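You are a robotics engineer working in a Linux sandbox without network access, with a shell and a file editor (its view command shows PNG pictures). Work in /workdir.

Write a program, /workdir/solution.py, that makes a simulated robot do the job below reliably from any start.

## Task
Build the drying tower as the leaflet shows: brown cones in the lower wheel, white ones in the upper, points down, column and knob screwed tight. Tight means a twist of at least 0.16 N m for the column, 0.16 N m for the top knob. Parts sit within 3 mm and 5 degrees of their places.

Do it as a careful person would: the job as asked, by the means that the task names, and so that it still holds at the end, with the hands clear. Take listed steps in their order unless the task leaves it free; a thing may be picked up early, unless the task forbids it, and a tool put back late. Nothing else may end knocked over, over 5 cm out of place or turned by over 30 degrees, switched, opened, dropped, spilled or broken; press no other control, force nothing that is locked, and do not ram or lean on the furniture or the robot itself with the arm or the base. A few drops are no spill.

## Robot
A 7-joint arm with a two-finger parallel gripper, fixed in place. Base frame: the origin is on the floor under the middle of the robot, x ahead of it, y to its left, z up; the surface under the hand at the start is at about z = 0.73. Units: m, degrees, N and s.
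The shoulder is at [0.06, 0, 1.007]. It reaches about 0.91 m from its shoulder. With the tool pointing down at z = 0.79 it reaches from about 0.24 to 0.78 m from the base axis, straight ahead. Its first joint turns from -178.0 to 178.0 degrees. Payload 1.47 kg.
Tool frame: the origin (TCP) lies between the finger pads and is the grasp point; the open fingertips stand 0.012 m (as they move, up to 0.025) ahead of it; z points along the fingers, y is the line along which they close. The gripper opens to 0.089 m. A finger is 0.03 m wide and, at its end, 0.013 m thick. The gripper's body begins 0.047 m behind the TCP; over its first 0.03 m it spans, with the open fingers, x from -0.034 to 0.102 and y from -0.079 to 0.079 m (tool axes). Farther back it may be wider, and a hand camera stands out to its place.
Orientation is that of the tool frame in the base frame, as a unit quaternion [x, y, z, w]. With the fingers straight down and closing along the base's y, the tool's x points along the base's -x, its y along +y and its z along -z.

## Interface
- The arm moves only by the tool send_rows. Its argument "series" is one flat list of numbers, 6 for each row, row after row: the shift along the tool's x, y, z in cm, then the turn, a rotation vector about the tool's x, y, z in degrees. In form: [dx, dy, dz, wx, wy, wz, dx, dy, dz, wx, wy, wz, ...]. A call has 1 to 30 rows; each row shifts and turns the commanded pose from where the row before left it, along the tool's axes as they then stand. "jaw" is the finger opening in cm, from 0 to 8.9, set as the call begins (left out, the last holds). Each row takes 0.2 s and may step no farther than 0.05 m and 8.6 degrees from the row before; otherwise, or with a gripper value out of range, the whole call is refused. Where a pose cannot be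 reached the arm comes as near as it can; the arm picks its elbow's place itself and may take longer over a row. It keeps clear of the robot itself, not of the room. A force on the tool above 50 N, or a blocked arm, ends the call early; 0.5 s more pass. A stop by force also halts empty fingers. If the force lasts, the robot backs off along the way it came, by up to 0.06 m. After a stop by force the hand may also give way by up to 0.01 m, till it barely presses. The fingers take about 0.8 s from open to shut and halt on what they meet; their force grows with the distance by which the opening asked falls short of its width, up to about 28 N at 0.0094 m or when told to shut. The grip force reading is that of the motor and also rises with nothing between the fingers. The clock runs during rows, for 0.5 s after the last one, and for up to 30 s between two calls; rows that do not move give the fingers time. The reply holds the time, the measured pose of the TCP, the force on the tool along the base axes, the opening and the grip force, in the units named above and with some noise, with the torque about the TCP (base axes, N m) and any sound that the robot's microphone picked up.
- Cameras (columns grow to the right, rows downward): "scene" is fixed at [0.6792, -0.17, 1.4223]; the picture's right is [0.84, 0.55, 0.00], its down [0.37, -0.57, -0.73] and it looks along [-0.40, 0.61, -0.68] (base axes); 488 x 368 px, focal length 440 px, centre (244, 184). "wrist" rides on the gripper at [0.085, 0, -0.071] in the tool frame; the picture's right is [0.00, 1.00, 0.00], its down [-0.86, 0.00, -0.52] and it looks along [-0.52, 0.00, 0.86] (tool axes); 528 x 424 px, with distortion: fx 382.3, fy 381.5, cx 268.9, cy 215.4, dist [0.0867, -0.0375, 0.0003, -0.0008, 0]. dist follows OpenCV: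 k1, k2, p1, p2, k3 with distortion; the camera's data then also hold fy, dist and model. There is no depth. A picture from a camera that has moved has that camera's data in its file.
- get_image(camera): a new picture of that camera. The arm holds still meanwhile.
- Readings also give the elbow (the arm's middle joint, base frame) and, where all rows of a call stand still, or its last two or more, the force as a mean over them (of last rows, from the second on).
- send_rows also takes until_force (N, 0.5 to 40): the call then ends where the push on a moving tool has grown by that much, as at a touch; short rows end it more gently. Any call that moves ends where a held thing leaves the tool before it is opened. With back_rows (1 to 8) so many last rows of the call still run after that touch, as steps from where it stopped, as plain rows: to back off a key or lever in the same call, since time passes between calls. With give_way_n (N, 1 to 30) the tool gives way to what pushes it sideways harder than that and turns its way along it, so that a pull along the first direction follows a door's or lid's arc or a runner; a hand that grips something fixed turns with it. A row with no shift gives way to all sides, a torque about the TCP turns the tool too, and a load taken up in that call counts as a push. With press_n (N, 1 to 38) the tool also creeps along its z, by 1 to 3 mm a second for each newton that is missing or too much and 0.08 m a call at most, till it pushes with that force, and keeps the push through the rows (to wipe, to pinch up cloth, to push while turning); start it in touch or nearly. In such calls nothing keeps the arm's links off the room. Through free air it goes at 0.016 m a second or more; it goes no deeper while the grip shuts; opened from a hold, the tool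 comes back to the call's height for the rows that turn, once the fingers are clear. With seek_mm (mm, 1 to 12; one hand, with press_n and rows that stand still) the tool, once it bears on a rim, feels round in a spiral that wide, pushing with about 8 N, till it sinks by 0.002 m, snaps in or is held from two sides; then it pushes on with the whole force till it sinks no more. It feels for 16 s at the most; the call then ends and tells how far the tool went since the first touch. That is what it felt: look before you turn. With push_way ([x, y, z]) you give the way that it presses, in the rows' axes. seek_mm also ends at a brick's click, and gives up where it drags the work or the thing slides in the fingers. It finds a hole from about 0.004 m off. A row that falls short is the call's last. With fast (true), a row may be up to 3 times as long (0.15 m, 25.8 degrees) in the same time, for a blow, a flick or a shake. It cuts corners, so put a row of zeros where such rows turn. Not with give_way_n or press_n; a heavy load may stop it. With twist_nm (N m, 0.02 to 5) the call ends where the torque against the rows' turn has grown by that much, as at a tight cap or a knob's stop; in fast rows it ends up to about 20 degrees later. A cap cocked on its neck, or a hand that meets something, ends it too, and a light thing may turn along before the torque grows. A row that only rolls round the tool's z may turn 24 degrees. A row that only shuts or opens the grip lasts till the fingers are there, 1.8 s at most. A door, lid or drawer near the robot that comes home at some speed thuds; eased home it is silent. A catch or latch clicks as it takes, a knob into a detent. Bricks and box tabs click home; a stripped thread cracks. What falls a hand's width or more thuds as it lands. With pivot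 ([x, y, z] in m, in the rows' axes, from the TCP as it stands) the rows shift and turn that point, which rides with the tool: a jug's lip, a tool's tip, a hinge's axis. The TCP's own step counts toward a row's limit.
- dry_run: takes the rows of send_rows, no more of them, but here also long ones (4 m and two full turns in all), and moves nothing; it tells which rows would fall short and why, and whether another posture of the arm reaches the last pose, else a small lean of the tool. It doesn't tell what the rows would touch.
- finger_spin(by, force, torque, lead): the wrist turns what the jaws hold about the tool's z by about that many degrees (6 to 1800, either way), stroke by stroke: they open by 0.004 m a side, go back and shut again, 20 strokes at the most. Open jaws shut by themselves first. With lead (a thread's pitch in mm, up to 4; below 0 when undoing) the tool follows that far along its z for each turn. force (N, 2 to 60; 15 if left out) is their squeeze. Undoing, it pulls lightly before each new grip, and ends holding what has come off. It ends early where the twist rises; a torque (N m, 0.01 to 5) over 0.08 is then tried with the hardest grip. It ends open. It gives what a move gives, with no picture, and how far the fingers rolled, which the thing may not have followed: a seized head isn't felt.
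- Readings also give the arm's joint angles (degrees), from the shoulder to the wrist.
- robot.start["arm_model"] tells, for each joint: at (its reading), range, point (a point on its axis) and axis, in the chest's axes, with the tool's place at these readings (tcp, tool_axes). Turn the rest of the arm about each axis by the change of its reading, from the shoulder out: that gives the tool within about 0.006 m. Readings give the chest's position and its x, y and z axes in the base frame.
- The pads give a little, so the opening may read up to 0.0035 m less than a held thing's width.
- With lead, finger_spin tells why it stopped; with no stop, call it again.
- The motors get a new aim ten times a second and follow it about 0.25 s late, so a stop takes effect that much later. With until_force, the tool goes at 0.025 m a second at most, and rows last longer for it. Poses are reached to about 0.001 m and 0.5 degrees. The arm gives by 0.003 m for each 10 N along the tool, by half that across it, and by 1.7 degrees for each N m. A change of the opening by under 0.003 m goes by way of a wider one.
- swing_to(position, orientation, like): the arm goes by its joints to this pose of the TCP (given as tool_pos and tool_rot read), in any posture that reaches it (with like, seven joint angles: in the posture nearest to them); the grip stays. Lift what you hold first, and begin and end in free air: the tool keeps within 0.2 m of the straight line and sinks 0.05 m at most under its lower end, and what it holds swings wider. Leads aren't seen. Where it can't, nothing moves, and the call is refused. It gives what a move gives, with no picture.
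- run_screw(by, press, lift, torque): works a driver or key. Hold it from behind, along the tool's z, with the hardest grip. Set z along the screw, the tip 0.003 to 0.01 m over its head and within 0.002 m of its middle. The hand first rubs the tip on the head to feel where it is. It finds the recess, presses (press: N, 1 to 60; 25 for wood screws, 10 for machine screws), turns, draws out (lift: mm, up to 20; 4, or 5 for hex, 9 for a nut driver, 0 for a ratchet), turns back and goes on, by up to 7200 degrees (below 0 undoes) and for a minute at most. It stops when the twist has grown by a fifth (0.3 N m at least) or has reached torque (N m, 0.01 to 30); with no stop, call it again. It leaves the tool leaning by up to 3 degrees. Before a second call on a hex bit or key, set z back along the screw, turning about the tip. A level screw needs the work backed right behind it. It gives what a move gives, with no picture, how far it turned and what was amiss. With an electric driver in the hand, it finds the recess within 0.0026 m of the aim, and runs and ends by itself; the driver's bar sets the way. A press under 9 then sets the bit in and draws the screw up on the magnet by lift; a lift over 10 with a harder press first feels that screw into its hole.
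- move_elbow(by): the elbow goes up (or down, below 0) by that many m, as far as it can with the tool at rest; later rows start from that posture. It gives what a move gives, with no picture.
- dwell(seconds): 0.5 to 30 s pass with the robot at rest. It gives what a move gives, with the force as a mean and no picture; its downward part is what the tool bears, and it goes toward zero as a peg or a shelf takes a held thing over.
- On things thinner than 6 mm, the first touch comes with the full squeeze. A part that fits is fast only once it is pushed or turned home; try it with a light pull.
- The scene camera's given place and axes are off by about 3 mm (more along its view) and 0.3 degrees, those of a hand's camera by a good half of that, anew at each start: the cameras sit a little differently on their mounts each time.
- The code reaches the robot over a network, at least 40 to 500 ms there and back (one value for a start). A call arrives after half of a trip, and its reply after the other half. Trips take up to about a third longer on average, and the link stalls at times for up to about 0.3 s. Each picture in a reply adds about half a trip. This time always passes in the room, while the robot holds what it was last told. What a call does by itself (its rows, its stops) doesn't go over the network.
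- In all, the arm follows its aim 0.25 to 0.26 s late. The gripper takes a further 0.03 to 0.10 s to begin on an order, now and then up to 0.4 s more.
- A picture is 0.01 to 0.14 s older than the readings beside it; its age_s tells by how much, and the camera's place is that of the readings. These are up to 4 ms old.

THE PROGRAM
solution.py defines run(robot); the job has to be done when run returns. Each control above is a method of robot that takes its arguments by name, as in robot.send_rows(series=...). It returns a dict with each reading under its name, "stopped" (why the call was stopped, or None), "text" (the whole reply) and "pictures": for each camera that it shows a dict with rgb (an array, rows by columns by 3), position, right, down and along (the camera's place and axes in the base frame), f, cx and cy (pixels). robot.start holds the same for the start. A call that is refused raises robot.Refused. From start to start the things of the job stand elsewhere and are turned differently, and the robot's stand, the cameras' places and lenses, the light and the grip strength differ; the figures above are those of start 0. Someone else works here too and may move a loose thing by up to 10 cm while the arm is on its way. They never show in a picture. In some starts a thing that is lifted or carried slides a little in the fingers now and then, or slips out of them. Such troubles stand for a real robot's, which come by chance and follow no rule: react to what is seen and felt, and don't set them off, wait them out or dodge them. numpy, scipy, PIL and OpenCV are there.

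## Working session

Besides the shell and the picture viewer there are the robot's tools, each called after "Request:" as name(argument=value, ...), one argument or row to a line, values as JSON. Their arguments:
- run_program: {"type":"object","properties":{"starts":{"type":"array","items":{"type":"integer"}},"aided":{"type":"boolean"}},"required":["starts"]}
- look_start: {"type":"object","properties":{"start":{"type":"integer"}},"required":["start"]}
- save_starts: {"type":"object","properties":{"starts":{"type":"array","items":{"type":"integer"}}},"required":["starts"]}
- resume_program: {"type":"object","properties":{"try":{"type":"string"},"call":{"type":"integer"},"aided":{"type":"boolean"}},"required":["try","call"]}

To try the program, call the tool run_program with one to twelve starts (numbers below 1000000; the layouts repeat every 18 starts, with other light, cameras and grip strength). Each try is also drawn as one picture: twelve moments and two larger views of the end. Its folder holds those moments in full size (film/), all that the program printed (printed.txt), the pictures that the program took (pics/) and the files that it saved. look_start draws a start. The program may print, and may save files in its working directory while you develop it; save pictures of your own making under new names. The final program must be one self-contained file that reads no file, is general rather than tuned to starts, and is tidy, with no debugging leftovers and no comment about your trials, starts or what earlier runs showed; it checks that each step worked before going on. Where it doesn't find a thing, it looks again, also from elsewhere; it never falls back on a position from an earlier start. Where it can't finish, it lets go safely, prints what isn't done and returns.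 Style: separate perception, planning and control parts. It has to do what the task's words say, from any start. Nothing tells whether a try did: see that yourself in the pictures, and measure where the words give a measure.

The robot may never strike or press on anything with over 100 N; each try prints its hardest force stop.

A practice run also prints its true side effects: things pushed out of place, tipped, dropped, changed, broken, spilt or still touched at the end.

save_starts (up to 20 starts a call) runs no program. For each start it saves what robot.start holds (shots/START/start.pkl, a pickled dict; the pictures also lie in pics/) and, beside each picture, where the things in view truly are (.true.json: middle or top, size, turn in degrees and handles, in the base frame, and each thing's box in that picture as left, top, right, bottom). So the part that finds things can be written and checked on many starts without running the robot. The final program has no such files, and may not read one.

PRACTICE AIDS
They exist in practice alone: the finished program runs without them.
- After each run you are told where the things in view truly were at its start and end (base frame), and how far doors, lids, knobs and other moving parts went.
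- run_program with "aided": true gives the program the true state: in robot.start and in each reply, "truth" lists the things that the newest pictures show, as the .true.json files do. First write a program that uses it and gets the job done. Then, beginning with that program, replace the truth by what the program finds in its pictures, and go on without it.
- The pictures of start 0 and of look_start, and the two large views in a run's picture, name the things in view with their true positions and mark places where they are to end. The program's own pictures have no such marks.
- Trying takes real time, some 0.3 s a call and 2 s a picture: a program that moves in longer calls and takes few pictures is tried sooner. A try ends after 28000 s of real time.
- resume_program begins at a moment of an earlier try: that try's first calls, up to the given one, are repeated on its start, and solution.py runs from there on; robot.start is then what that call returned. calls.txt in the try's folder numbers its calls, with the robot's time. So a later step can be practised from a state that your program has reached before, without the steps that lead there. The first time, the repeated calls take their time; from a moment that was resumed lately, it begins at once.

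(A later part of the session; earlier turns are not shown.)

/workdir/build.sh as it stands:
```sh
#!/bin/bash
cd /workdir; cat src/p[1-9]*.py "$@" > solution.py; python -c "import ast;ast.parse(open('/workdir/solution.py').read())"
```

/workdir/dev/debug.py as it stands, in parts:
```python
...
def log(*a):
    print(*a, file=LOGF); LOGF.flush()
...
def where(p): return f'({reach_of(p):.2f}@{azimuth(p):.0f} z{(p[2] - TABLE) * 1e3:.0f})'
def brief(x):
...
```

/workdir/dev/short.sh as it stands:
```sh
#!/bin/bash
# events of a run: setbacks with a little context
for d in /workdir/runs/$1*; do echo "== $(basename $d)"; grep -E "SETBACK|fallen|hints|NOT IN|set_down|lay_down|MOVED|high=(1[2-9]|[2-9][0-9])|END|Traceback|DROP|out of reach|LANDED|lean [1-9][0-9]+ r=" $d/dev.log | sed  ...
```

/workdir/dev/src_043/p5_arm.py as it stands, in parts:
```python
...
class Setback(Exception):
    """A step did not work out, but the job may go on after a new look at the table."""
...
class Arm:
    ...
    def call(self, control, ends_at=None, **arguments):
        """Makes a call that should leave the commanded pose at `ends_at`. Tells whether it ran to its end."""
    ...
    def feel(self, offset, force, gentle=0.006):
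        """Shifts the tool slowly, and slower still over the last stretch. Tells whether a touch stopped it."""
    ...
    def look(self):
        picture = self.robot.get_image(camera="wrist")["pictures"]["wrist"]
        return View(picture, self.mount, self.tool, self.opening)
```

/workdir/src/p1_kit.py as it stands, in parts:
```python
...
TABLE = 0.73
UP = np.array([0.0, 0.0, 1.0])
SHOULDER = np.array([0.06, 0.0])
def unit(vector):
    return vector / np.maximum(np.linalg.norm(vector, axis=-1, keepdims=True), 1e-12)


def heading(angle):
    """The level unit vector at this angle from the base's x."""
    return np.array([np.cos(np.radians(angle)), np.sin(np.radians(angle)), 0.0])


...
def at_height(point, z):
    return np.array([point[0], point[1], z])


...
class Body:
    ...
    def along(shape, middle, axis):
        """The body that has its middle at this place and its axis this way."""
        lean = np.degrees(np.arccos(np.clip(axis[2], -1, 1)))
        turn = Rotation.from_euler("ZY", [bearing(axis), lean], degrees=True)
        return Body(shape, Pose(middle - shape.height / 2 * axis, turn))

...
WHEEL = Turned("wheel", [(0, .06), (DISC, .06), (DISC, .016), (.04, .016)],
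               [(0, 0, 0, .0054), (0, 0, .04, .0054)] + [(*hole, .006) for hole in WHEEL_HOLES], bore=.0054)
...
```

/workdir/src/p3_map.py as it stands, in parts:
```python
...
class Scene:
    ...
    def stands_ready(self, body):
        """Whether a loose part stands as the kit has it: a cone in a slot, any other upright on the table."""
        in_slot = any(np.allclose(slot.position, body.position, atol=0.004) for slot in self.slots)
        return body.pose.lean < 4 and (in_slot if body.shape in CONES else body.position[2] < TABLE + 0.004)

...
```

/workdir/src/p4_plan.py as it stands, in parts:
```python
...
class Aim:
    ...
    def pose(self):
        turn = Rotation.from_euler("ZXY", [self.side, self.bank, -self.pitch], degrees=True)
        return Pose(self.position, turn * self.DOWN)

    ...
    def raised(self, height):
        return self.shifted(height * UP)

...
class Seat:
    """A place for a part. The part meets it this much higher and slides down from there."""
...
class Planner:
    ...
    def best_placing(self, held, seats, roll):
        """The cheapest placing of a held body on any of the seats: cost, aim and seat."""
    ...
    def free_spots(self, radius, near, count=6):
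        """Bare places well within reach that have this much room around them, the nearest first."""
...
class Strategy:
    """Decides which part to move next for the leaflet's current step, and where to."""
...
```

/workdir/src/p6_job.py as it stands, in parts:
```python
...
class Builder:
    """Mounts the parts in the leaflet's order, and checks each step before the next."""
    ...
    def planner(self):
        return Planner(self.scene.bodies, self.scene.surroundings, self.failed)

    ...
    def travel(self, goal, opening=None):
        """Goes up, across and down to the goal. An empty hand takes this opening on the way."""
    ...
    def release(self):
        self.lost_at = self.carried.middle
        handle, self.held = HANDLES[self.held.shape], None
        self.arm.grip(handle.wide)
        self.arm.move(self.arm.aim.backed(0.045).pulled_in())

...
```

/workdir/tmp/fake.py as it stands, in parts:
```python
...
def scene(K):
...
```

View /workdir/runs/044_start129/film.png

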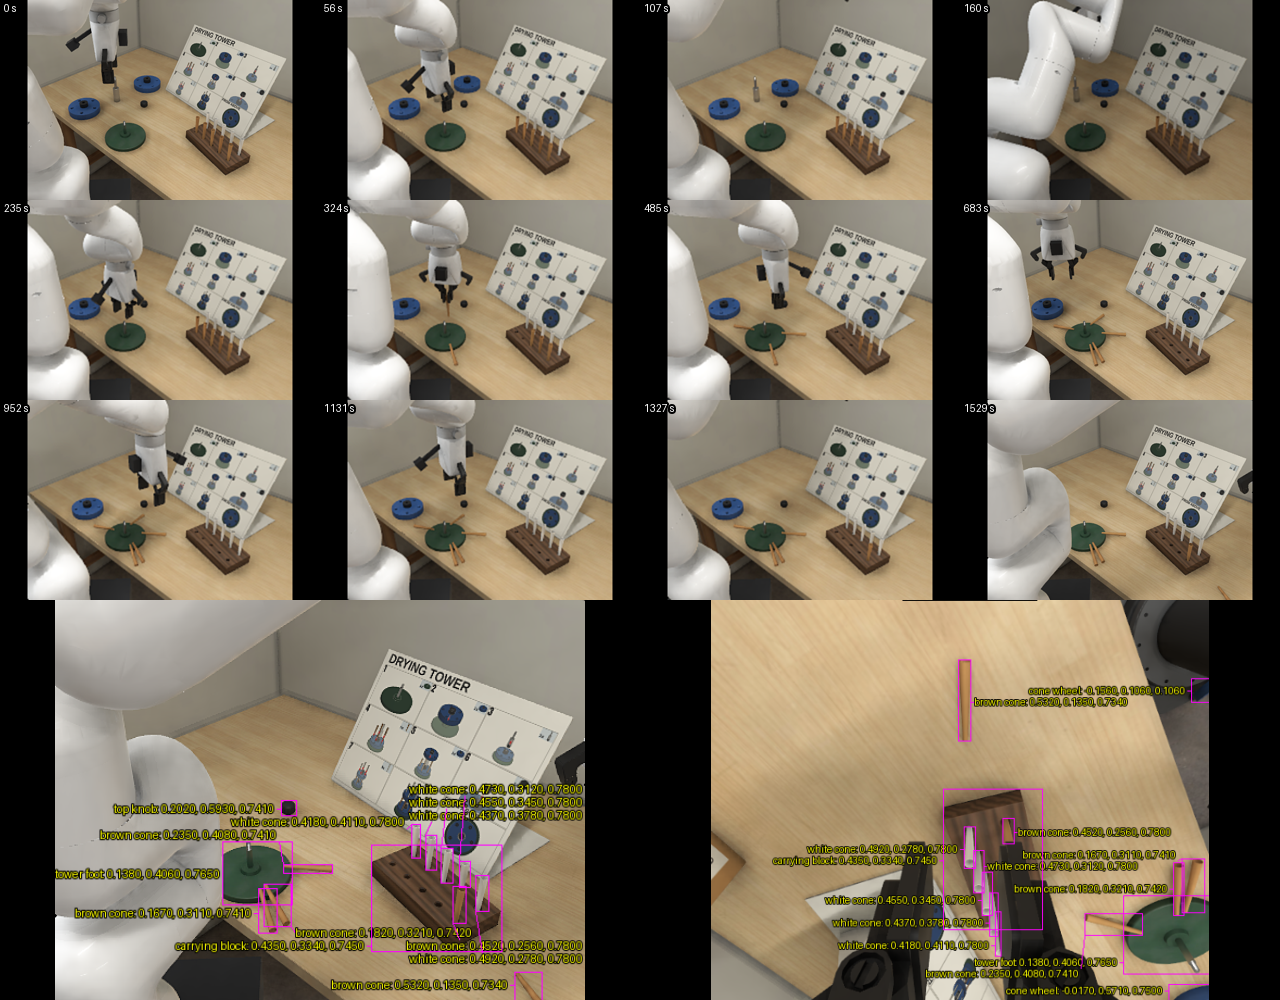

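```bash
cd /workdir && cut -c1-220 runs/044_start129/dev.log | head -70; grep -n -E "SETBACK|DROP|LANDED" runs/043_start129/dev.log | head -12 | cut -c1-200
```

```text
#1 t=0 cpu=1 recover  J=[65, 3, 24, 116, -2, 60, -4]
#1 t=0 cpu=1 survey    J=[65, 3, 24, 116, -2, 60, -4]
  surveyed False 3 carry(0.50@42 z0) knob(0.61@77 z0) foot(0.41@79 z0) missing ['wheel']
  hints cpu=18 wheel(0.57@97 z20) lean 0 wheel(0.56@89 z145) lean 0
#9 t=692.5 cpu=18 look_for wheel(0.57@97 z20) lean 0 J=[30, -13, 0, 105, 0, 57, 0]
  fallen wheel(0.58@98 z20) lean 0 share 0.92 err [-0.7  0.   0. ] lean 0.0/0 yaw -0.1
#33 t=757.8 cpu=33 survey    J=[86, 16, 8, 110, -2, 54, 132]
  surveyed False 6 carry(0.50@42 z0) knob(0.61@77 z0) wheel(0.58@98 z0) foot(0.41@79 z0) missing []
#41 t=777.4 cpu=75 survey    J=[104, -44, 2, 127, 2, 66, -2]
  surveyed False 10 carry(0.50@42 z0) knob(0.61@77 z0) wheel(0.58@98 z0) foot(0.41@79 z0) missing []
#50 t=819.1 cpu=126 check_cones  J=[15, 6, -3, 83, 0, 60, 0]
  tower share 0.10 moved [0. 0. 0.] [10.5  0. ] err [ 154.3 -165.5   20. ] lean 0.0/0 yaw 22.3
  seated brown cone share 0.15 dz 0.9 lean 1.6 err [-29.2  41.3  53. ] lean 0.0/98
  NOT IN PLACE
  seated brown cone share 0.14 dz 0.4 lean 0.8 err [ 40.2 -18.6  53. ] lean 0.0/99
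  NOT IN PLACE
  seated brown cone share 0.08 dz -0.1 lean 1.5 err [-51.8  -1.   54. ] lean 0.0/98
  NOT IN PLACE
  seated brown cone share 0.13 dz -0.0 lean 0.8 err [ 41.9 -72.7  53. ] lean 0.0/99
  NOT IN PLACE
  seated brown cone share 0.11 dz 0.3 lean 1.4 err [-25.9 -41.3  53. ] lean 0.0/98
  NOT IN PLACE
#73 !!! SETBACK a brown cone is out of its place
#73 t=891.0 cpu=143 recover  J=[44, -18, 27, 136, 10, 61, 122]
#73 t=891.0 cpu=143 survey    J=[44, -18, 27, 136, 10, 61, 122]
  surveyed False 3 carry(0.50@42 z0) knob(0.61@77 z0) wheel(0.58@98 z0) foot(0.41@79 z0) missing ['brown cone', 'brown cone', 'brown cone', 'brown cone', 'brown cone']
  hints cpu=153 brown cone(0.33@71 z12) lean 96 brown cone(0.45@66 z31) lean 137 brown cone(0.47@93 z41) lean 158
#81 t=908.9 cpu=153 look_for brown cone(0.33@71 z12) lean 96 J=[29, -13, 1, 105, 0, 58, 0]
  fallen brown cone(0.34@69 z12) lean 98 share 0.86 err [-0.9 -0.   0.1] lean 98.5/98
  hints cpu=189 brown cone(0.33@71 z11) lean 100 brown cone(0.45@67 z15) lean 86 brown cone(0.46@91 z43) lean 161
#100 t=961.7 cpu=189 look_for brown cone(0.37@76 z42) lean 0 J=[39, -40, 19, 152, 13, 67, 113]
  fallen brown cone(0.44@67 z11) lean 97 share 0.88 err [0.2 0.1 0.1] lean 97.0/98
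  fallen brown cone(0.33@71 z12) lean 98 share 0.92 err [-0.4 -0.4  0.7] lean 97.9/97
  hints cpu=255 brown cone(0.45@67 z19) lean 113 brown cone(0.50@77 z11) lean 93 brown cone(0.47@92 z39) lean 160
#122 t=1057.0 cpu=255 look_for brown cone(0.45@67 z19) lean 113 J=[64, -13, -4, 133, -1, 60, 129]
  fallen brown cone(0.44@67 z11) lean 97 share 0.83 err [-0.2 -0.   0.4] lean 97.5/98
  hints cpu=281 brown cone(0.50@77 z13) lean 93 brown cone(0.47@92 z39) lean 160
#131 t=1107.0 cpu=281 look_for brown cone(0.50@77 z13) lean 93 J=[65, -12, 8, 132, 2, 60, -130]
  fallen brown cone(0.50@77 z12) lean 98 share 0.80 err [-0.  -0.7 -0. ] lean 98.2/98
  hints cpu=303 brown cone(0.47@92 z39) lean 161
#140 t=1148.8 cpu=303 look_for brown cone(0.47@92 z39) lean 161 J=[78, -1, -7, 121, 0, 60, 129]
  fallen brown cone(0.45@90 z13) lean 99 share 0.82 err [ 0.4 -0.5  0.6] lean 99.1/99
#148 t=1183.9 cpu=316 survey    J=[84, -6, 12, 126, 2, 60, -132]
  surveyed False 6 carry(0.50@42 z0) knob(0.61@77 z0) wheel(0.58@98 z0) brown(0.37@74 z18)lean98 brown(0.36@75 z18)lean98 brown(0.43@72 z17)lean97 brown(0.46@79 z18)lean98 brown(0.43@85 z19)lean99 foot(0.41@79 z0) missin
#156 t=1202.2 cpu=327 survey    J=[104, -43, 2, 127, 2, 66, -2]
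  surveyed False 10 carry(0.50@42 z-0) knob(0.61@77 z0) wheel(0.58@98 z0) brown(0.37@74 z18)lean98 brown(0.36@75 z18)lean98 brown(0.43@72 z17)lean97 brown(0.47@78 z18)lean98 brown(0.43@85 z19)lean99 foot(0.41@79 z0) miss
#165 t=1224.2 cpu=345 take brown cone(0.50@77 z12) lean 98 r=0.532 roll=-19 pitch=-20 J=[16, 7, -5, 82, 1, 60, -1]
  locate brown cone share 0.61 moved [ 0.1 -0.4  0. ] 0.0 err [-0.2 -1.  -0. ] lean 98.2/98
  locate brown cone share 0.60 moved [-0.2 -0.6  0. ] 0.0 err [-0.4 -1.4 -0. ] lean 98.2/98
#175 t=1265.0 cpu=348 mount brown cone J=[61, 37, 16, 89, -3, 74, 20]
  held brown cone at [-62.6   0.   38.3] same o=0.0113 err [ 0.  -0.7 -0.6] lean 0.3/0
  tower share 0.19 moved [-0.8 -3.3  0. ] [-0.2  0. ] err [ 153.5 -168.7   20. ] lean 0.0/0 yaw 11.6
  tower share 0.00 moved [0. 0. 0.] [0. 0.] err [ 154.3 -165.5   20. ] lean 0.0/0 yaw 11.8
#181 !!! SETBACK the tower is not where it was
#181 t=1277.5 cpu=351 recover  J=[20, 17, 110, 125, -79, 113, 128]
#181 t=1277.5 cpu=351 set_down 5 seats lean 0 J=[20, 17, 110, 125, -79, 113, 128]
  held brown cone at [-62.6   0.   38.3] same o=0.0113 err [ 0.4 -0.4 -1.2] lean 0.2/0
  lowered high=-0.8 r=0.461 roll=73 pitch=78 off [0.4 0.1 0. ]
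#192 t=1319.1 cpu=368 survey    J=[-23, 38, 19, 119, 61, 78, -153]
  surveyed False 3 carry(0.50@42 z0) knob(0.61@77 z0) wheel(0.58@98 z0) brown(0.37@74 z18)lean98 brown(0.36@75 z18)lean98 brown(0.43@72 z17)lean97 brown(0.43@85 z19)lean99 foot(0.41@79 z0) missing []
#200 t=1332.2 cpu=374 survey    J=[31, -14, -1, 105, -1, 57, 0]
  surveyed False 6 carry(0.50@42 z0) knob(0.61@77 z0) wheel(0.58@98 z0) brown(0.37@74 z18)lean98 brown(0.36@75 z18)lean98 brown(0.43@72 z17)lean97 brown(0.43@85 z19)lean99 foot(0.41@79 z0) missing []
#207 t=1344.6 cpu=385 survey    J=[103, -44, 2, 127, 2, 66, -2]
  surveyed False 10 carry(0.50@42 z0) knob(0.61@77 z0) wheel(0.58@98 z0) brown(0.37@74 z18)lean98 brown(0.36@75 z18)lean98 brown(0.43@72 z17)lean97 brown(0.43@85 z19)lean99 foot(0.41@79 z0) missing []
#216 t=1365.2 cpu=403 take brown cone(0.45@90 z13) lean 99 r=0.464 roll=59 pitch=-20 J=[13, 7, -1, 83, 0, 60, 0]
  locate brown cone share 0.73 moved [ 0.3 -0.1  0. ] 0.0 err [ 0.5 -0.3  0.6] lean 99.1/99
  locate brown cone share 0.67 moved [0.2 0.  0. ] 0.0 err [ 0.5 -0.2  0.6] lean 99.1/99
#226 t=1408.2 cpu=407 mount brown cone J=[72, 22, 30, 116, -30, 62, -33]
  held brown cone at [-62.    0.   37.6] MOVED [0.2 0.  0.5] turn [-0.   0.5 -0. ] o=0.0113 err [-0.1 -0.  -0.1] lean 0.5/1
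  tower share 0.14 moved [0. 0. 0.] [-0.8  0. ] err [ 154.3 -165.5   20. ] lean 0.0/0 yaw 11.0
12:#42 !!! SETBACK the part slipped in the fingers
53:#148 !!! SETBACK the part slipped in the fingers
99:#262 !!! SETBACK the fingers met something on their way to the wheel
110:  DROP step 7 wheel(0.48@89 z175) lean 0 tower 0.100
111:  LANDED [([-57, 76, 60], 90), ([1, -1, 40], 0)]
112:#305 !!! SETBACK deliberate drop
131:#389 !!! SETBACK the wheel was not found
150:#500 !!! SETBACK the wheel was not found
169:#603 !!! SETBACK the wheel was not found
188:#686 !!! SETBACK the wheel was not found
208:#832 !!! SETBACK the wheel was not found
```

```bash
cd /workdir && cat > dev/edges.py <<'EOF'


def sabotage(B):
    import random
    rng = random.Random(int(abs(B.middle) * 1000) + int(SPY.start['pictures']['wrist']['rgb'].sum()) % 1000)
    mount, count = Builder.mount, [0]
    def wheels(): return [(where(np.array(t['centre'])), t['tilt']) for t in SPY.truth if t['name'] == 'cone wheel']
    def mount2(s, step):
        if step.shape is not WHEEL or count[0] >= TIMES:
            return mount(s, step)
        count[0] += 1
        spots = s.planner.free_spots(0.085, at_height(SHOULDER, TABLE) + rng.uniform(0.45, 0.7) * heading(s.middle + rng.uniform(-25, 25)), 5)
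        options = [Seat(Body.along(WHEEL, spot + 0.061 * UP, unit(heading(b) + 0.15 * UP)).pose) for spot in spots for b in range(0, 360, 20)]
        rng.shuffle(options)
        for seat in options:
            cost, aim, _ = s.planner.best_placing(s.held, [seat], s.arm.aim.roll)
            if aim is not None and cost < 6: break
        else:
            log('  NO EDGE PLACE'); return mount(s, step)
        log('  DROP on edge', brief(aim), where(seat.pose.position))
        s.travel(aim.raised(0.02))
        s.arm.feel(-0.035 * UP, 2.5)
        s.release(); s.arm.call('dwell', s.arm.commanded, seconds=2.0)
        s.arm.look(); log('  LANDED', wheels())
        raise Setback(f'deliberate {count[0]}')
    Builder.mount = mount2
    flip = Builder.flip
    def flip2(s, f):
        log('  LANDED flip', brief(f)); flip(s, f)
    Builder.flip = flip2
    ease = Builder.ease_down
    def ease2(s, f):
        s.arm.look(); log('  LANDED before ease', wheels(), s.arm.opening); ease(s, f)
    Builder.ease_down = ease2
    fetch = Builder.fetch
    def fetch2(s, step):
        if s.scene.tower.done >= 1: B.PATIENCE = 0; raise Setback('enough')
        fetch(s, step)
    Builder.fetch = fetch2
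    nm = Strategy.next_move
    def nm2(s):
        r = s.scene.loose
        odd = [b for b in r if b.shape is WHEEL and not s.scene.stands_ready(b)]
        return nm(s)
    Strategy.next_move = nm2
TIMES = 3
EOF
./build.sh dev/debug.py dev/edges.py
```

```text
(no output)
```

Request:
run_program(
  starts=[134,135,136,137,138,139],
  aided=true,
)

```text
start 134: the program ran to its end; ended at 885 s after 328 calls; force stops 0; side effects: none; picture: runs/045_start134/film.png
truly, at the start (base frame, m): tower foot middle [0.385, 0.415, 0.765], turned 49.0 degrees; cone wheel middle [0.256, 0.64, 0.75], turned 178.0 degrees; brown cone middle [0.505, 0.316, 0.78], turned -43.0 degrees; brown cone middle [0.532, 0.29, 0.78], turned -43.0 degrees; brown cone middle [0.56, 0.264, 0.78], turned -43.0 degrees; brown cone middle [0.588, 0.238, 0.78], turned -43.0 degrees; brown cone middle [0.616, 0.213, 0.78], turned -43.0 degrees; white cone middle [0.535, 0.349, 0.78], turned -43.0 degrees; white cone middle [0.563, 0.323, 0.78], turned -43.0 degrees; white cone middle [0.591, 0.297, 0.78], turned -43.0 degrees; white cone middle [0.619, 0.271, 0.78], turned -43.0 degrees; white cone middle [0.647, 0.246, 0.78], turned -43.0 degrees; column middle [0.082, 0.507, 0.786], turned -13.0 degrees; top knob middle [0.057, 0.617, 0.741], turned -85.0 degrees; carrying block middle [0.576, 0.281, 0.745], turned -43.0 degrees
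truly, at the end (base frame, m): tower foot middle [0.385, 0.415, 0.765], turned 49.0 degrees; cone wheel middle [0.385, 0.415, 0.77], turned 133.0 degrees; cone wheel middle [0.317, 0.27, 0.75], turned 152.0 degrees; brown cone middle [0.505, 0.316, 0.78], turned -43.0 degrees; brown cone middle [0.532, 0.29, 0.78], turned -43.0 degrees; brown cone middle [0.56, 0.264, 0.78], turned -43.0 degrees; brown cone middle [0.588, 0.238, 0.78], turned -43.0 degrees; brown cone middle [0.616, 0.213, 0.78], turned -43.0 degrees; white cone middle [0.535, 0.349, 0.78], turned -43.0 degrees; white cone middle [0.563, 0.323, 0.78], turned -43.0 degrees; white cone middle [0.591, 0.297, 0.78], turned -43.0 degrees; white cone middle [0.619, 0.271, 0.78], turned -43.0 degrees; white cone middle [0.647, 0.246, 0.78], turned -43.0 degrees; column middle [0.082, 0.507, 0.786], turned -13.0 degrees; top knob middle [0.057, 0.617, 0.741], turned -85.0 degrees; leaflet middle [0.613, 0.5, 0.863], turned -46.0 degrees
RESULT enough

start 135: the program ran to its end; ended at 585 s after 209 calls; force stops 0; side effects: none; picture: runs/045_start135/film.png
truly, at the start (base frame, m): tower foot middle [0.401, 0.189, 0.765], turned -89.0 degrees; cone wheel middle [0.324, 0.361, 0.75], turned -67.0 degrees; cone wheel middle [0.485, 0.421, 0.75], turned 179.0 degrees; brown cone middle [0.497, 0.007, 0.78], turned -98.0 degrees; brown cone middle [0.491, -0.03, 0.78], turned -98.0 degrees; brown cone middle [0.486, -0.068, 0.78], turned -98.0 degrees; brown cone middle [0.48, -0.105, 0.78], turned -98.0 degrees; brown cone middle [0.475, -0.143, 0.78], turned -98.0 degrees; white cone middle [0.541, 0.001, 0.78], turned -98.0 degrees; white cone middle [0.536, -0.037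, 0.78], turned -98.0 degrees; white cone middle [0.53, -0.074, 0.78], turned -98.0 degrees; white cone middle [0.525, -0.112, 0.78], turned -98.0 degrees; white cone middle [0.519, -0.15, 0.78], turned -98.0 degrees; column middle [0.345, 0.54, 0.786], turned -128.0 degrees; top knob middle [0.497, 0.082, 0.741], turned 119.0 degrees; carrying block middle [0.508, -0.071, 0.745], turned -98.0 degrees
truly, at the end (base frame, m): tower foot middle [0.401, 0.189, 0.765], turned -89.0 degrees; cone wheel middle [0.324, 0.361, 0.75], turned -67.0 degrees; cone wheel middle [0.401, 0.19, 0.77], turned -44.0 degrees; brown cone middle [0.497, 0.007, 0.78], turned -98.0 degrees; brown cone middle [0.491, -0.03, 0.78], turned -98.0 degrees; brown cone middle [0.486, -0.068, 0.78], turned -98.0 degrees; brown cone middle [0.48, -0.105, 0.78], turned -98.0 degrees; brown cone middle [0.475, -0.143, 0.78], turned -98.0 degrees; white cone middle [0.541, 0.001, 0.78], turned -98.0 degrees; white cone middle [0.536, -0.037, 0.78], turned -98.0 degrees; white cone middle [0.53, -0.074, 0.78], turned -98.0 degrees; white cone middle [0.525, -0.112, 0.78], turned -98.0 degrees; white cone middle [0.519, -0.15, 0.78], turned -98.0 degrees; column middle [0.345, 0.54, 0.786], turned -128.0 degrees; top knob middle [0.497, 0.082, 0.741], turned 119.0 degrees; leaflet middle [0.745, 0.164, 0.863], turned -75.0 degrees
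RESULT enough

start 136: the program ran to its end; ended at 467 s after 210 calls; force stops 0; side effects: none; picture: runs/045_start136/film.png
truly, at the start (base frame, m): tower foot middle [0.568, 0.272, 0.765], turned 14.0 degrees; cone wheel middle [0.356, 0.276, 0.75], turned -43.0 degrees; cone wheel middle [0.592, 0.455, 0.75], turned -82.0 degrees; brown cone middle [0.473, -0.071, 0.78], turned -94.0 degrees; brown cone middle [0.471, -0.109, 0.78], turned -94.0 degrees; brown cone middle [0.468, -0.147, 0.78], turned -94.0 degrees; brown cone middle [0.466, -0.184, 0.78], turned -94.0 degrees; brown cone middle [0.463, -0.222, 0.78], turned -94.0 degrees; white cone middle [0.518, -0.074, 0.78], turned -94.0 degrees; white cone middle [0.515, -0.111, 0.78], turned -94.0 degrees; white cone middle [0.513, -0.149, 0.78], turned -94.0 degrees; white cone middle [0.511, -0.187, 0.78], turned -94.0 degrees; white cone middle [0.508, -0.225, 0.78], turned -94.0 degrees; column middle [0.356, 0.525, 0.786], turned -73.0 degrees; top knob middle [0.522, 0.007, 0.741], turned -62.0 degrees; carrying block middle [0.491, -0.148, 0.745], turned -94.0 degrees
truly, at the end (base frame, m): tower foot middle [0.568, 0.272, 0.765], turned 14.0 degrees; cone wheel middle [0.568, 0.271, 0.77], turned -44.0 degrees; cone wheel middle [0.418, 0.028, 0.75], turned 147.0 degrees; brown cone middle [0.473, -0.071, 0.78], turned -94.0 degrees; brown cone middle [0.471, -0.109, 0.78], turned -94.0 degrees; brown cone middle [0.468, -0.147, 0.78], turned -94.0 degrees; brown cone middle [0.466, -0.184, 0.78], turned -94.0 degrees; brown cone middle [0.463, -0.222, 0.78], turned -94.0 degrees; white cone middle [0.518, -0.074, 0.78], turned -94.0 degrees; white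 cone middle [0.515, -0.111, 0.78], turned -94.0 degrees; white cone middle [0.513, -0.149, 0.78], turned -94.0 degrees; white cone middle [0.511, -0.187, 0.78], turned -94.0 degrees; white cone middle [0.508, -0.225, 0.78], turned -94.0 degrees; column middle [0.356, 0.525, 0.786], turned -73.0 degrees; top knob middle [0.522, 0.007, 0.741], turned -62.0 degrees; leaflet middle [0.799, 0.105, 0.863], turned -97.0 degrees
RESULT enough

start 137: the program ran to its end; ended at 631 s after 260 calls; force stops 0; side effects: none; picture: runs/045_start137/film.png
truly, at the start (base frame, m): tower foot middle [0.343, 0.388, 0.765], turned -118.0 degrees; cone wheel middle [0.189, 0.553, 0.75], turned 135.0 degrees; cone wheel middle [0.21, 0.794, 0.75], turned -71.0 degrees; brown cone middle [0.538, 0.347, 0.78], turned -58.0 degrees; brown cone middle [0.558, 0.315, 0.78], turned -58.0 degrees; brown cone middle [0.578, 0.283, 0.78], turned -58.0 degrees; brown cone middle [0.598, 0.251, 0.78], turned -58.0 degrees; brown cone middle [0.618, 0.218, 0.78], turned -58.0 degrees; white cone middle [0.576, 0.371, 0.78], turned -58.0 degrees; white cone middle [0.597, 0.339, 0.78], turned -58.0 degrees; white cone middle [0.617, 0.307, 0.78], turned -58.0 degrees; white cone middle [0.637, 0.274, 0.78], turned -58.0 degrees; white cone middle [0.657, 0.242, 0.78], turned -58.0 degrees; column middle [0.246, 0.624, 0.786], turned -58.0 degrees; top knob middle [0.401, 0.626, 0.741], turned 44.0 degrees; carrying block middle [0.597, 0.295, 0.745], turned -58.0 degrees
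truly, at the end (base frame, m): tower foot middle [0.343, 0.388, 0.765], turned -118.0 degrees; cone wheel middle [0.189, 0.553, 0.75], turned 135.0 degrees; cone wheel middle [0.344, 0.388, 0.77], turned -163.0 degrees; brown cone middle [0.538, 0.347, 0.78], turned -58.0 degrees; brown cone middle [0.558, 0.315, 0.78], turned -58.0 degrees; brown cone middle [0.598, 0.251, 0.78], turned -58.0 degrees; brown cone middle [0.618, 0.218, 0.78], turned -58.0 degrees; column middle [0.246, 0.624, 0.786], turned -58.0 degrees; top knob middle [0.401, 0.626, 0.741], turned 44.0 degrees; carrying block middle [0.597, 0.295, 0.745], turned -58.0 degrees
RESULT enough

start 138: the program ran to its end; ended at 455 s after 167 calls; force stops 0; side effects: none; picture: runs/045_start138/film.png
truly, at the start (base frame, m): tower foot middle [0.275, 0.481, 0.765], turned 148.0 degrees; cone wheel middle [0.064, 0.537, 0.75], turned 134.0 degrees; cone wheel middle [0.197, 0.671, 0.75], turned -64.0 degrees; brown cone middle [0.415, 0.34, 0.78], turned -74.0 degrees; brown cone middle [0.425, 0.303, 0.78], turned -74.0 degrees; brown cone middle [0.436, 0.267, 0.78], turned -74.0 degrees; brown cone middle [0.446, 0.23, 0.78], turned -74.0 degrees; brown cone middle [0.457, 0.194, 0.78], turned -74.0 degrees; white cone middle [0.458, 0.352, 0.78], turned -74.0 degrees; white cone middle [0.469, 0.316, 0.78], turned -74.0 degrees; white cone middle [0.479, 0.279, 0.78], turned -74.0 degrees; white cone middle [0.49, 0.243, 0.78], turned -74.0 degrees; white cone middle [0.5, 0.206, 0.78], turned -74.0 degrees; column middle [-0.039, 0.59, 0.786], turned -37.0 degrees; top knob middle [0.187, 0.3, 0.741], turned -9.0 degrees; carrying block middle [0.457, 0.273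, 0.745], turned -74.0 degrees
truly, at the end (base frame, m): tower foot middle [0.275, 0.481, 0.765], turned 148.0 degrees; cone wheel middle [0.064, 0.537, 0.75], turned 134.0 degrees; cone wheel middle [0.275, 0.481, 0.77], turned -5.0 degrees; brown cone middle [0.415, 0.34, 0.78], turned -74.0 degrees; brown cone middle [0.425, 0.303, 0.78], turned -74.0 degrees; brown cone middle [0.436, 0.267, 0.78], turned -74.0 degrees; brown cone middle [0.446, 0.23, 0.78], turned -74.0 degrees; brown cone middle [0.457, 0.194, 0.78], turned -74.0 degrees; white cone middle [0.458, 0.352, 0.78], turned -74.0 degrees; white cone middle [0.469, 0.316, 0.78], turned -74.0 degrees; white cone middle [0.479, 0.279, 0.78], turned -74.0 degrees; white cone middle [0.49, 0.243, 0.78], turned -74.0 degrees; white cone middle [0.5, 0.206, 0.78], turned -74.0 degrees; column middle [-0.039, 0.59, 0.786], turned -37.0 degrees; top knob middle [0.187, 0.3, 0.741], turned -9.0 degrees; carrying block middle [0.457, 0.273, 0.745], turned -74.0 degrees
RESULT enough

start 139: the program ran to its end; ended at 503 s after 185 calls; force stops 0; side effects: none; picture: runs/045_start139/film.png
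truly, at the start (base frame, m): tower foot middle [0.369, 0.369, 0.765], turned 39.0 degrees; cone wheel middle [0.158, 0.413, 0.75], turned -21.0 degrees; cone wheel middle [0.236, 0.598, 0.75], turned -43.0 degrees; brown cone middle [0.404, 0.185, 0.78], turned -27.0 degrees; brown cone middle [0.438, 0.168, 0.78], turned -27.0 degrees; brown cone middle [0.472, 0.151, 0.78], turned -27.0 degrees; brown cone middle [0.505, 0.133, 0.78], turned -27.0 degrees; brown cone middle [0.539, 0.116, 0.78], turned -27.0 degrees; white cone middle [0.424, 0.225, 0.78], turned -27.0 degrees; white cone middle [0.458, 0.208, 0.78], turned -27.0 degrees; white cone middle [0.492, 0.191, 0.78], turned -27.0 degrees; white cone middle [0.526, 0.173, 0.78], turned -27.0 degrees; white cone middle [0.56, 0.156, 0.78], turned -27.0 degrees; column middle [0.022, 0.547, 0.786], turned -43.0 degrees; top knob middle [0.235, 0.316, 0.741], turned -171.0 degrees; carrying block middle [0.482, 0.171, 0.745], turned -27.0 degrees
truly, at the end (base frame, m): tower foot middle [0.371, 0.374, 0.765], turned 39.0 degrees; cone wheel middle [0.158, 0.413, 0.75], turned -21.0 degrees; cone wheel middle [0.371, 0.374, 0.77], turned 51.0 degrees; brown cone middle [0.407, 0.157, 0.78], turned -15.0 degrees; brown cone middle [0.443, 0.144, 0.78], turned -17.0 degrees; brown cone middle [0.479, 0.13, 0.78], turned -20.0 degrees; brown cone middle [0.514, 0.118, 0.78], turned -23.0 degrees; brown cone middle [0.55, 0.104, 0.78], turned -20.0 degrees; white cone middle [0.423, 0.2, 0.78], turned -1.0 degrees; white cone middle [0.459, 0.186, 0.78], turned -20.0 degrees; white cone middle [0.495, 0.173, 0.78], turned -20.0 degrees; white cone middle [0.53, 0.16, 0.78], turned -19.0 degrees; white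 cone middle [0.566, 0.147, 0.78], turned -20.0 degrees; column middle [0.022, 0.547, 0.786], turned -43.0 degrees; top knob middle [0.235, 0.316, 0.741], turned -171.0 degrees; leaflet middle [0.65, 0.471, 0.863], turned -49.0 degrees
RESULT enough
```

```bash
cd /workdir && dev/short.sh 045 | cut -c1-170 | grep -v hints
```

```text
== 045_start134
#27 !!! SETBACK the part slipped in the fingers
#28 !!! SETBACK a move was stopped: stopped in row 1: the held thing left the tool; the commanded pose is now the measured one
  fallen wheel(0.67@73 z20) lean 0 share 0.86 err [-0.4 -0.   0. ] lean 0.0/0 yaw 0.4
  DROP on edge r=0.575 roll=82 pitch=82 (0.58@3 z58)
  LANDED [('(0.58@0 z60)', 90)]
#78 !!! SETBACK deliberate 1
  fallen wheel(0.58@0 z60) lean 90 share 0.83 err [-0.1  0.1 -0.1] lean 90.0/90 yaw 35.9
  LANDED flip wheel(0.58@0 z60) lean 90 by Grasp r=0.581 roll=-11 pitch=0 bank -0 down r=0.391 roll=7 pitch=0 bank -45.0
#103 take wheel(0.58@0 z60) lean 90 r=0.581 roll=-11 pitch=0
  LANDED before ease [('(0.41@21 z57)', 45)] 0.024
  fallen wheel(0.41@22 z20) lean 0 share 0.90 err [-0.2 -0.3  0. ] lean 0.0/0 yaw -0.1
  DROP on edge r=0.630 roll=-74 pitch=82 (0.65@69 z58)
  LANDED [('(0.64@72 z60)', 90)]
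#147 !!! SETBACK deliberate 2
  fallen wheel(0.54@78 z107) lean 0 share 0.13 err [-88.2 -78.4  47. ] lean 0.0/90 yaw -15.9
  fallen wheel(0.64@72 z60) lean 90 share 0.84 err [-0.2 -0.1 -0.1] lean 90.0/90 yaw 0.3
  LANDED flip wheel(0.64@72 z60) lean 90 by Grasp r=0.640 roll=19 pitch=0 bank -0 down r=0.372 roll=6 pitch=0 bank 45.0
#200 take wheel(0.64@72 z60) lean 90 r=0.640 roll=19 pitch=0
  LANDED before ease [('(0.39@77 z20)', 0), ('(0.37@48 z56)', 45)] 0.0241
  fallen wheel(0.37@46 z20) lean 0 share 0.90 err [-0.7 -0.2  0. ] lean 0.0/0 yaw 0.4
  DROP on edge r=0.630 roll=-72 pitch=82 (0.65@68 z58)
  LANDED [('(0.64@70 z60)', 90), ('(0.37@46 z20)', 0)]
#243 !!! SETBACK deliberate 3
  fallen wheel(0.32@35 z146) lean 0 share 0.13 err [  1.5 -89.2 126.3] lean 0.0/0 yaw 6.0
  fallen wheel(0.64@70 z60) lean 90 share 0.83 err [-0.1 -0.1 -0. ] lean 90.0/90 yaw 0.3
  LANDED flip wheel(0.64@70 z60) lean 90 by Grasp r=0.641 roll=21 pitch=0 bank -0 down r=0.582 roll=-33 pitch=0 bank 45.0
#284 take wheel(0.64@70 z60) lean 90 r=0.641 roll=21 pitch=0
  LANDED before ease [('(0.64@80 z57)', 45), ('(0.37@46 z20)', 0)] 0.0241
  fallen wheel(0.63@79 z20) lean 0 share 0.87 err [-0.3 -0.1  0. ] lean 0.0/0 yaw -0.3
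#327 !!! SETBACK enough
END #328 t=885.1 done=1 cpu=226
== 045_start135
  DROP on edge r=0.622 roll=56 pitch=81 (0.65@48 z58)
  LANDED [('(0.45@54 z20)', 0), ('(0.67@50 z20)', 0)]
#43 !!! SETBACK deliberate 1
  fallen wheel(0.67@50 z20) lean 0 share 0.86 err [-0.8  0.6  0. ] lean 0.0/0 yaw 0.1
  DROP on edge r=0.624 roll=60 pitch=81 (0.65@-16 z58)
  LANDED [('(0.45@54 z20)', 0), ('(0.64@-19 z60)', 90)]
#89 !!! SETBACK deliberate 2
  fallen wheel(0.63@-18 z60) lean 90 share 0.71 err [-1.2  1.2 -0. ] lean 89.9/90 yaw -35.9
  LANDED flip wheel(0.63@-18 z60) lean 90 by Grasp r=0.639 roll=-32 pitch=0 bank -0 down r=0.522 roll=-5 pitch=0 bank -45.0
#113 take wheel(0.63@-18 z60) lean 90 r=0.639 roll=-32 pitch=0
  LANDED before ease [('(0.45@54 z20)', 0), ('(0.52@-45 z56)', 44)] 0.0239
  fallen wheel(0.52@-43 z20) lean 0 share 0.87 err [-0.6  1.3  0. ] lean 0.0/0 yaw -0.2
  DROP on edge r=0.590 roll=53 pitch=81 (0.62@-29 z58)
  LANDED [('(0.45@54 z20)', 0), ('(0.65@-27 z20)', 0)]
#159 !!! SETBACK deliberate 3
  fallen wheel(0.65@-27 z20) lean 0 share 0.88 err [-0.5  0.7  0. ] lean 0.0/0 yaw -0.1
  lowered high=36.9 r=0.390 roll=-6 pitch=0 off [-0.2  0.1  0. ]
#208 !!! SETBACK enough
END #209 t=585.0 done=1 cpu=143
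== 045_start136
  DROP on edge r=0.561 roll=54 pitch=81 (0.59@50 z58)
  LANDED [('(0.40@43 z20)', 0), ('(0.61@51 z20)', 0)]
#48 !!! SETBACK deliberate 1
  fallen wheel(0.61@51 z20) lean 0 share 0.88 err [ 0.3 -0.   0. ] lean 0.0/0 yaw -0.0
  DROP on edge r=0.382 roll=-114 pitch=81 (0.36@7 z58)
  LANDED [('(0.40@43 z20)', 0), ('(0.36@4 z20)', 0)]
#105 !!! SETBACK deliberate 2
  fallen wheel(0.36@4 z20) lean 0 share 0.93 err [ 0.3 -0.6  0. ] lean 0.0/0 yaw 0.5
  DROP on edge r=0.481 roll=75 pitch=81 (0.50@51 z58)
  LANDED [('(0.50@52 z20)', 0), ('(0.36@4 z20)', 0)]
#149 !!! SETBACK deliberate 3
  fallen wheel(0.50@52 z20) lean 0 share 0.90 err [ 0.6 -0.3  0. ] lean 0.0/0 yaw -0.5
  held wheel at [-0.2 -0.  52.2] MOVED [-0.  -0.   0.8] turn [ 0.  -0.  -0.4] o=0.0319 err [-0.3 -0.1 -0.3] lean 0.2/0 yaw 0.7
  lowered high=14.0 r=0.576 roll=-28 pitch=0 off [-0.7  0.2  0. ]
#209 !!! SETBACK enough
END #210 t=467.3 done=1 cpu=120
== 045_start137
  DROP on edge r=0.591 roll=-121 pitch=-51 (0.62@5 z58)
  LANDED [('(0.57@77 z20)', 0), ('(0.62@3 z60)', 90)]
#54 !!! SETBACK deliberate 1
  fallen wheel(0.62@2 z60) lean 90 share 0.81 err [ 1.1 -0.2  0. ] lean 90.1/90 yaw 0.6
  LANDED flip wheel(0.62@2 z60) lean 90 by Grasp r=0.624 roll=-33 pitch=0 bank 0 down r=0.632 roll=7 pitch=0 bank -45.0
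#83 take wheel(0.62@2 z60) lean 90 r=0.624 roll=-33 pitch=0
  LANDED before ease [('(0.57@77 z20)', 0), ('(0.65@45 z56)', 45)] 0.0241
  fallen wheel(0.65@45 z20) lean 0 share 0.87 err [0.7 0.1 0. ] lean 0.0/0 yaw -0.3
  DROP on edge r=0.460 roll=92 pitch=82 (0.46@35 z58)
  LANDED [('(0.57@77 z20)', 0), ('(0.47@39 z26)', 6)]
#129 !!! SETBACK deliberate 2
  fallen wheel(0.47@39 z26) lean 6 share 0.90 err [1.  0.4 0.2] lean 6.1/6 yaw 0.5
  DROP on edge r=0.593 roll=61 pitch=82 (0.62@3 z58)
  LANDED [('(0.57@77 z20)', 0), ('(0.60@1 z60)', 90)]
#179 !!! SETBACK deliberate 3
  fallen wheel(0.60@1 z60) lean 90 share 0.80 err [ 0.9 -0.4  0. ] lean 90.1/90 yaw 0.4
  LANDED flip wheel(0.60@1 z60) lean 90 by Grasp r=0.609 roll=-31 pitch=0 bank 0 down r=0.631 roll=9 pitch=0 bank -45.0
#208 take wheel(0.60@1 z60) lean 90 r=0.609 roll=-31 pitch=0
  LANDED before ease [('(0.57@77 z20)', 0), ('(0.65@43 z57)', 46)] 0.024
  fallen wheel(0.65@43 z20) lean 0 share 0.88 err [0.1 0.3 0. ] lean 0.0/0 yaw -0.2
#259 !!! SETBACK enough
END #260 t=630.9 done=1 cpu=170
== 045_start138
  DROP on edge r=0.626 roll=65 pitch=81 (0.65@19 z58)
  LANDED [('(0.54@90 z20)', 0), ('(0.67@21 z20)', 0)]
#35 !!! SETBACK deliberate 1
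  fallen wheel(0.66@20 z20) lean 0 share 0.88 err [-0.1 -0.2  0. ] lean 0.0/0 yaw -0.3
  DROP on edge r=0.583 roll=97 pitch=81 (0.58@8 z58)
  LANDED [('(0.54@90 z20)', 0), ('(0.57@13 z20)', 0)]
#80 !!! SETBACK deliberate 2
  fallen wheel(0.57@13 z20) lean 0 share 0.88 err [-0.5 -0.6  0. ] lean 0.0/0 yaw -0.1
  DROP on edge r=0.579 roll=-89 pitch=81 (0.58@4 z58)
  LANDED [('(0.54@90 z20)', 0), ('(0.58@3 z20)', 0)]
#121 !!! SETBACK deliberate 3
  fallen wheel(0.58@3 z20) lean 0 share 0.87 err [-0.4 -0.3  0. ] lean 0.0/0 yaw -0.4
#166 !!! SETBACK enough
END #167 t=454.8 done=1 cpu=117
== 045_start139
  DROP on edge r=0.571 roll=74 pitch=81 (0.59@71 z58)
#47 !!! SETBACK the arm fell short of its aim
#47 set_down 6 seats lean 0
  DROP on edge r=0.621 roll=54 pitch=82 (0.65@9 z58)
  LANDED [('(0.42@77 z20)', 0), ('(0.64@7 z60)', 90)]
#83 !!! SETBACK deliberate 2
  fallen wheel(0.63@7 z60) lean 90 share 0.78 err [-0.3 -0.   0. ] lean 89.9/90 yaw -10.1
  LANDED flip wheel(0.63@7 z60) lean 90 by Grasp r=0.640 roll=-38 pitch=0 bank -0 down r=0.633 roll=6 pitch=0 bank -45.0
#109 take wheel(0.63@7 z60) lean 90 r=0.640 roll=-38 pitch=0
  LANDED before ease [('(0.42@77 z20)', 0), ('(0.65@66 z56)', 45)] 0.024
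  fallen wheel(0.65@67 z20) lean 0 share 0.87 err [-0.3  0.9  0. ] lean 0.0/0 yaw 0.5
  DROP on edge r=0.625 roll=64 pitch=81 (0.65@80 z58)
#146 !!! SETBACK a move was stopped: stopped in row 18: the arm was blocked (forearm on something outside); the commanded pose is now the measured one
#146 set_down 6 seats lean 0
  held wheel at [ 0.2 -0.  50.9] MOVED [-0.  -0.  -1.1] turn [-0.  -0.   0.9] o=0.0298 err [0.1 0.2 0.6] lean 0.2/0 yaw -0.8
#184 !!! SETBACK enough
END #185 t=502.3 done=1 cpu=117
```

```bash
cd /workdir && grep -n -B3 -A3 -E "blocked|fell short" runs/045_start139/dev.log | cut -c1-260; ls runs/045_start139/film | head -20; sed -n '140,148p' runs/045_start139/calls.txt
```

```text
8-  locate wheel share 0.87 moved [ 0.1 -0.4  0. ] 0.1 err [0. 0. 0.] lean 0.0/0 yaw -0.4
9-  locate wheel share 0.69 moved [ 0.3 -0.5  0. ] -0.2 err [ 0.3 -0.5  0. ] lean 0.0/0 yaw -0.6
10-  DROP on edge r=0.571 roll=74 pitch=81 (0.59@71 z58)
11:#47 !!! SETBACK the arm fell short of its aim
12-#47 t=125.5 cpu=31 recover  J=[65, 40, 11, 88, -9, 53, 5]
13-#47 t=125.5 cpu=31 set_down 6 seats lean 0 J=[65, 40, 11, 88, -9, 53, 5]
14-  held wheel at [ 0.3  0.  51.3] same o=0.0295 err [-0.2  1.5  0.5] lean 0.2/6 yaw -2.1
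--
39-  locate wheel share 0.88 moved [-0.4 -0.3  0. ] -0.0 err [-0.7  0.7  0. ] lean 0.0/0 yaw 0.5
40-  locate wheel share 0.63 moved [ 0.7 -0.4  0. ] 1.0 err [-0.   0.3  0. ] lean 0.0/0 yaw 1.5
41-  DROP on edge r=0.625 roll=64 pitch=81 (0.65@80 z58)
42:    #146 send_rows p=[0.2088, 0.6081, 0.8271] F=[0.8, -0.6, -2.8] o=0.0295 J=[2, 92, 74, 102, 1, 35, -105] ['hardest press of base, trunk or arm so far: 64 N', 'stops so far: 1', 'stopped in row 18: the arm was blocked (forearm on something outside); the co
43:#146 !!! SETBACK a move was stopped: stopped in row 18: the arm was blocked (forearm on something outside); the commanded pose is now the measured one
44-#146 t=406.0 cpu=100 recover  J=[2, 92, 74, 102, 1, 35, -105]
45-#146 t=406.0 cpu=100 set_down 6 seats lean 0 J=[2, 92, 74, 102, 1, 35, -105]
46-  held wheel at [ 0.1  0.  52.2] same o=0.0295 err [0.1 0.7 1.1] lean 0.4/1 yaw -0.1
00_0s.png
01_39s.png
02_58s.png
03_87s.png
04_108s.png
05_137s.png
06_184s.png
07_234s.png
08_299s.png
09_352s.png
10_431s.png
11_503s.png
140 386.9 s get_image
141 389.3 s send_rows
142 394.0 s send_rows
143 394.4 s get_image
144 396.3 s send_rows
145 398.1 s send_rows
146 406.0 s send_rows
147 408.9 s move_elbow
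148 410.2 s swing_to
```

View /workdir/runs/045_start139/film.png

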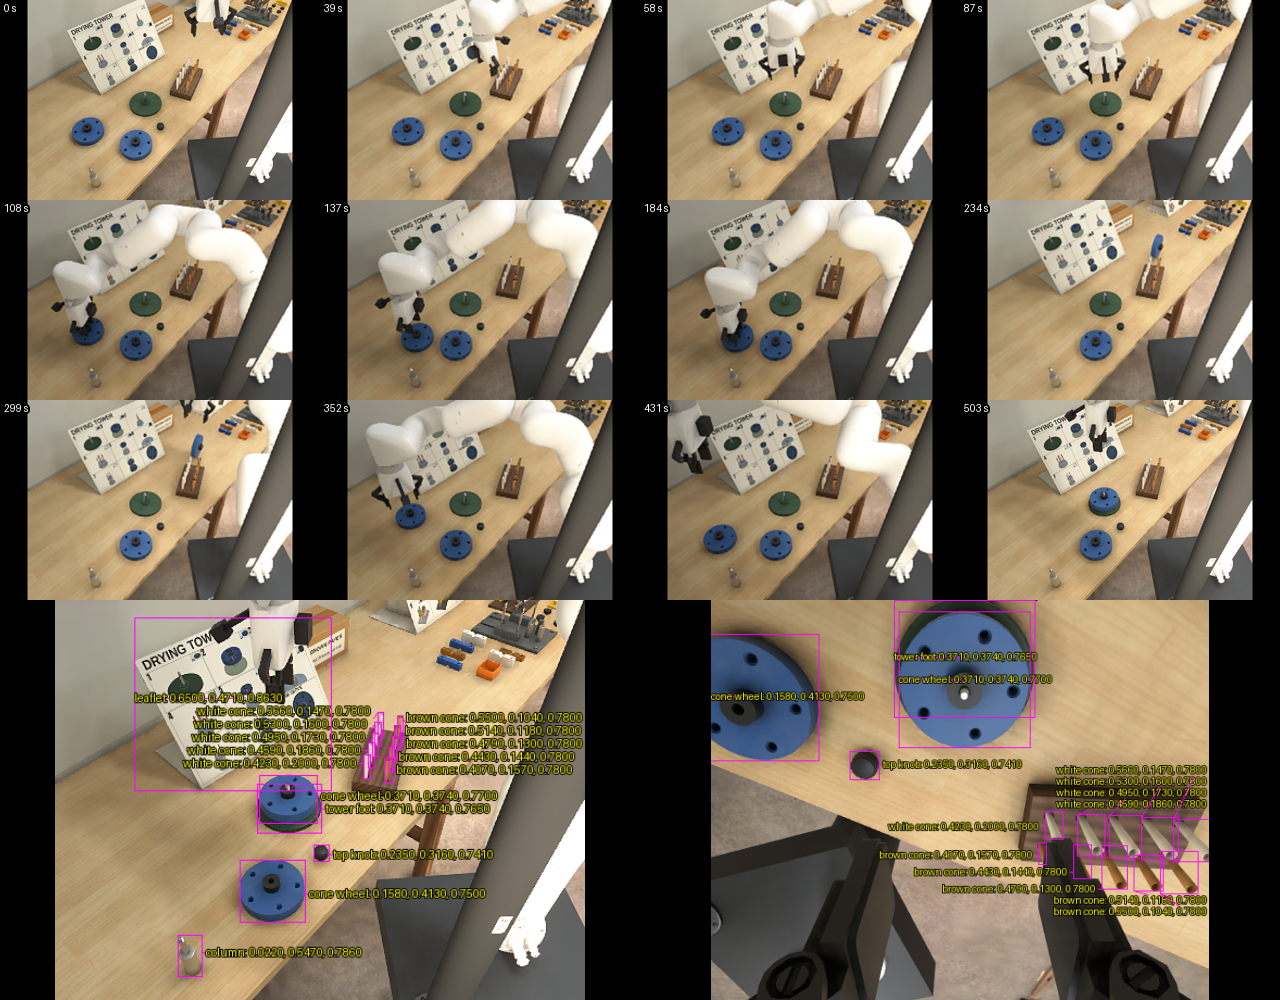

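```bash
cd /workdir && grep -l "hardest press of base" runs/*/dev.log | tr '\n' ' '; echo; grep -h -o "hardest press of base[^']*" runs/*/dev.log | sort | uniq -c; grep -E "arm was blocked" runs/*/dev.log | cut -c1-170 | tail; ls runs/039_start213; head -c 600 runs/039_start213/printed.txt; cat dev/spy.py | head -30
```

```text
runs/028_start3/dev.log runs/045_start139/dev.log 
      3 hardest press of base, trunk or arm so far: 57 N
      1 hardest press of base, trunk or arm so far: 64 N
     11 hardest press of base, trunk or arm so far: 86 N
runs/028_start3/dev.log:    #89 send_rows p=[0.2973, 0.5374, 0.8095] F=[-0.2, 0.2, -1.7] o=0.0247 J=[48, 50, 19, 132, -1, -70, -16] ['hardest press of base, trunk or arm 
runs/028_start3/dev.log:#89 !!! SETBACK a move was stopped: stopped in row 4: the arm was blocked (hand on something outside); the commanded pose is now the measured one
runs/028_start3/dev.log:    #94 send_rows p=[0.2793, 0.5484, 0.7963] F=[-0.4, 0.7, -0.6] o=0.0247 J=[50, 53, 20, 130, 0, -70, -17] ['hardest press of base, trunk or arm s
runs/028_start3/dev.log:    #100 send_rows p=[0.2794, 0.5476, 0.7957] F=[-0.1, 0.8, -1.4] o=0.0247 J=[50, 53, 20, 130, 0, -70, -17] ['hardest press of base, trunk or arm 
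runs/028_start3/dev.log:    #106 send_rows p=[0.2793, 0.5482, 0.7961] F=[0.3, 0.5, -1.3] o=0.0247 J=[50, 53, 20, 130, 0, -70, -17] ['hardest press of base, trunk or arm s
runs/034_start79/dev.log:    #326 send_rows p=[-0.0024, 0.616, 0.778] F=[0.5, -0.5, -0.6] o=0.0295 J=[33, 64, 59, 112, 0, 15, -85] ['stops so far: 1', 'stopped in row 18:
runs/034_start79/dev.log:#326 !!! SETBACK a move was stopped: stopped in row 18: the arm was blocked; the commanded pose is now the measured one
runs/045_start139/dev.log:    #146 send_rows p=[0.2088, 0.6081, 0.8271] F=[0.8, -0.6, -2.8] o=0.0295 J=[2, 92, 74, 102, 1, 35, -105] ['hardest press of base, trunk or arm
runs/045_start139/dev.log:#146 !!! SETBACK a move was stopped: stopped in row 18: the arm was blocked (forearm on something outside); the commanded pose is now the measur
calls.txt
film
film.png
pics
printed.txt
solution.py
Not finished, because the wheel was not found. Not mounted: wheel, knob, white cone, white cone, white cone, white cone, white cone.

np.set_printoptions(precision=2,suppress=True,linewidth=200)
STD=('time_s','tool_pos','tool_rot','force','moment','opening','grip_force','joint angles','elbow','chest position','chest axes','mean force')
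class Sp:
    def __init__(s,robot): s.robot=robot; s.start=robot.start; s.Refused=robot.Refused; s.f=open('dev.log','w')
    def __getattr__(s,n):
        def f(**k):
            r=getattr(s.robot,n)(**k); s.r=r
            if 'tool_pos' in r: print(n,r['time_s'],r['tool_pos'],r['opening'],np.round(r['joint angles']).astype(int).tolist(),[l for l in r['text'].split('\n') if l.split(':')[0] not in STD],file=s.f,flush=True)
            return r
        return f
```

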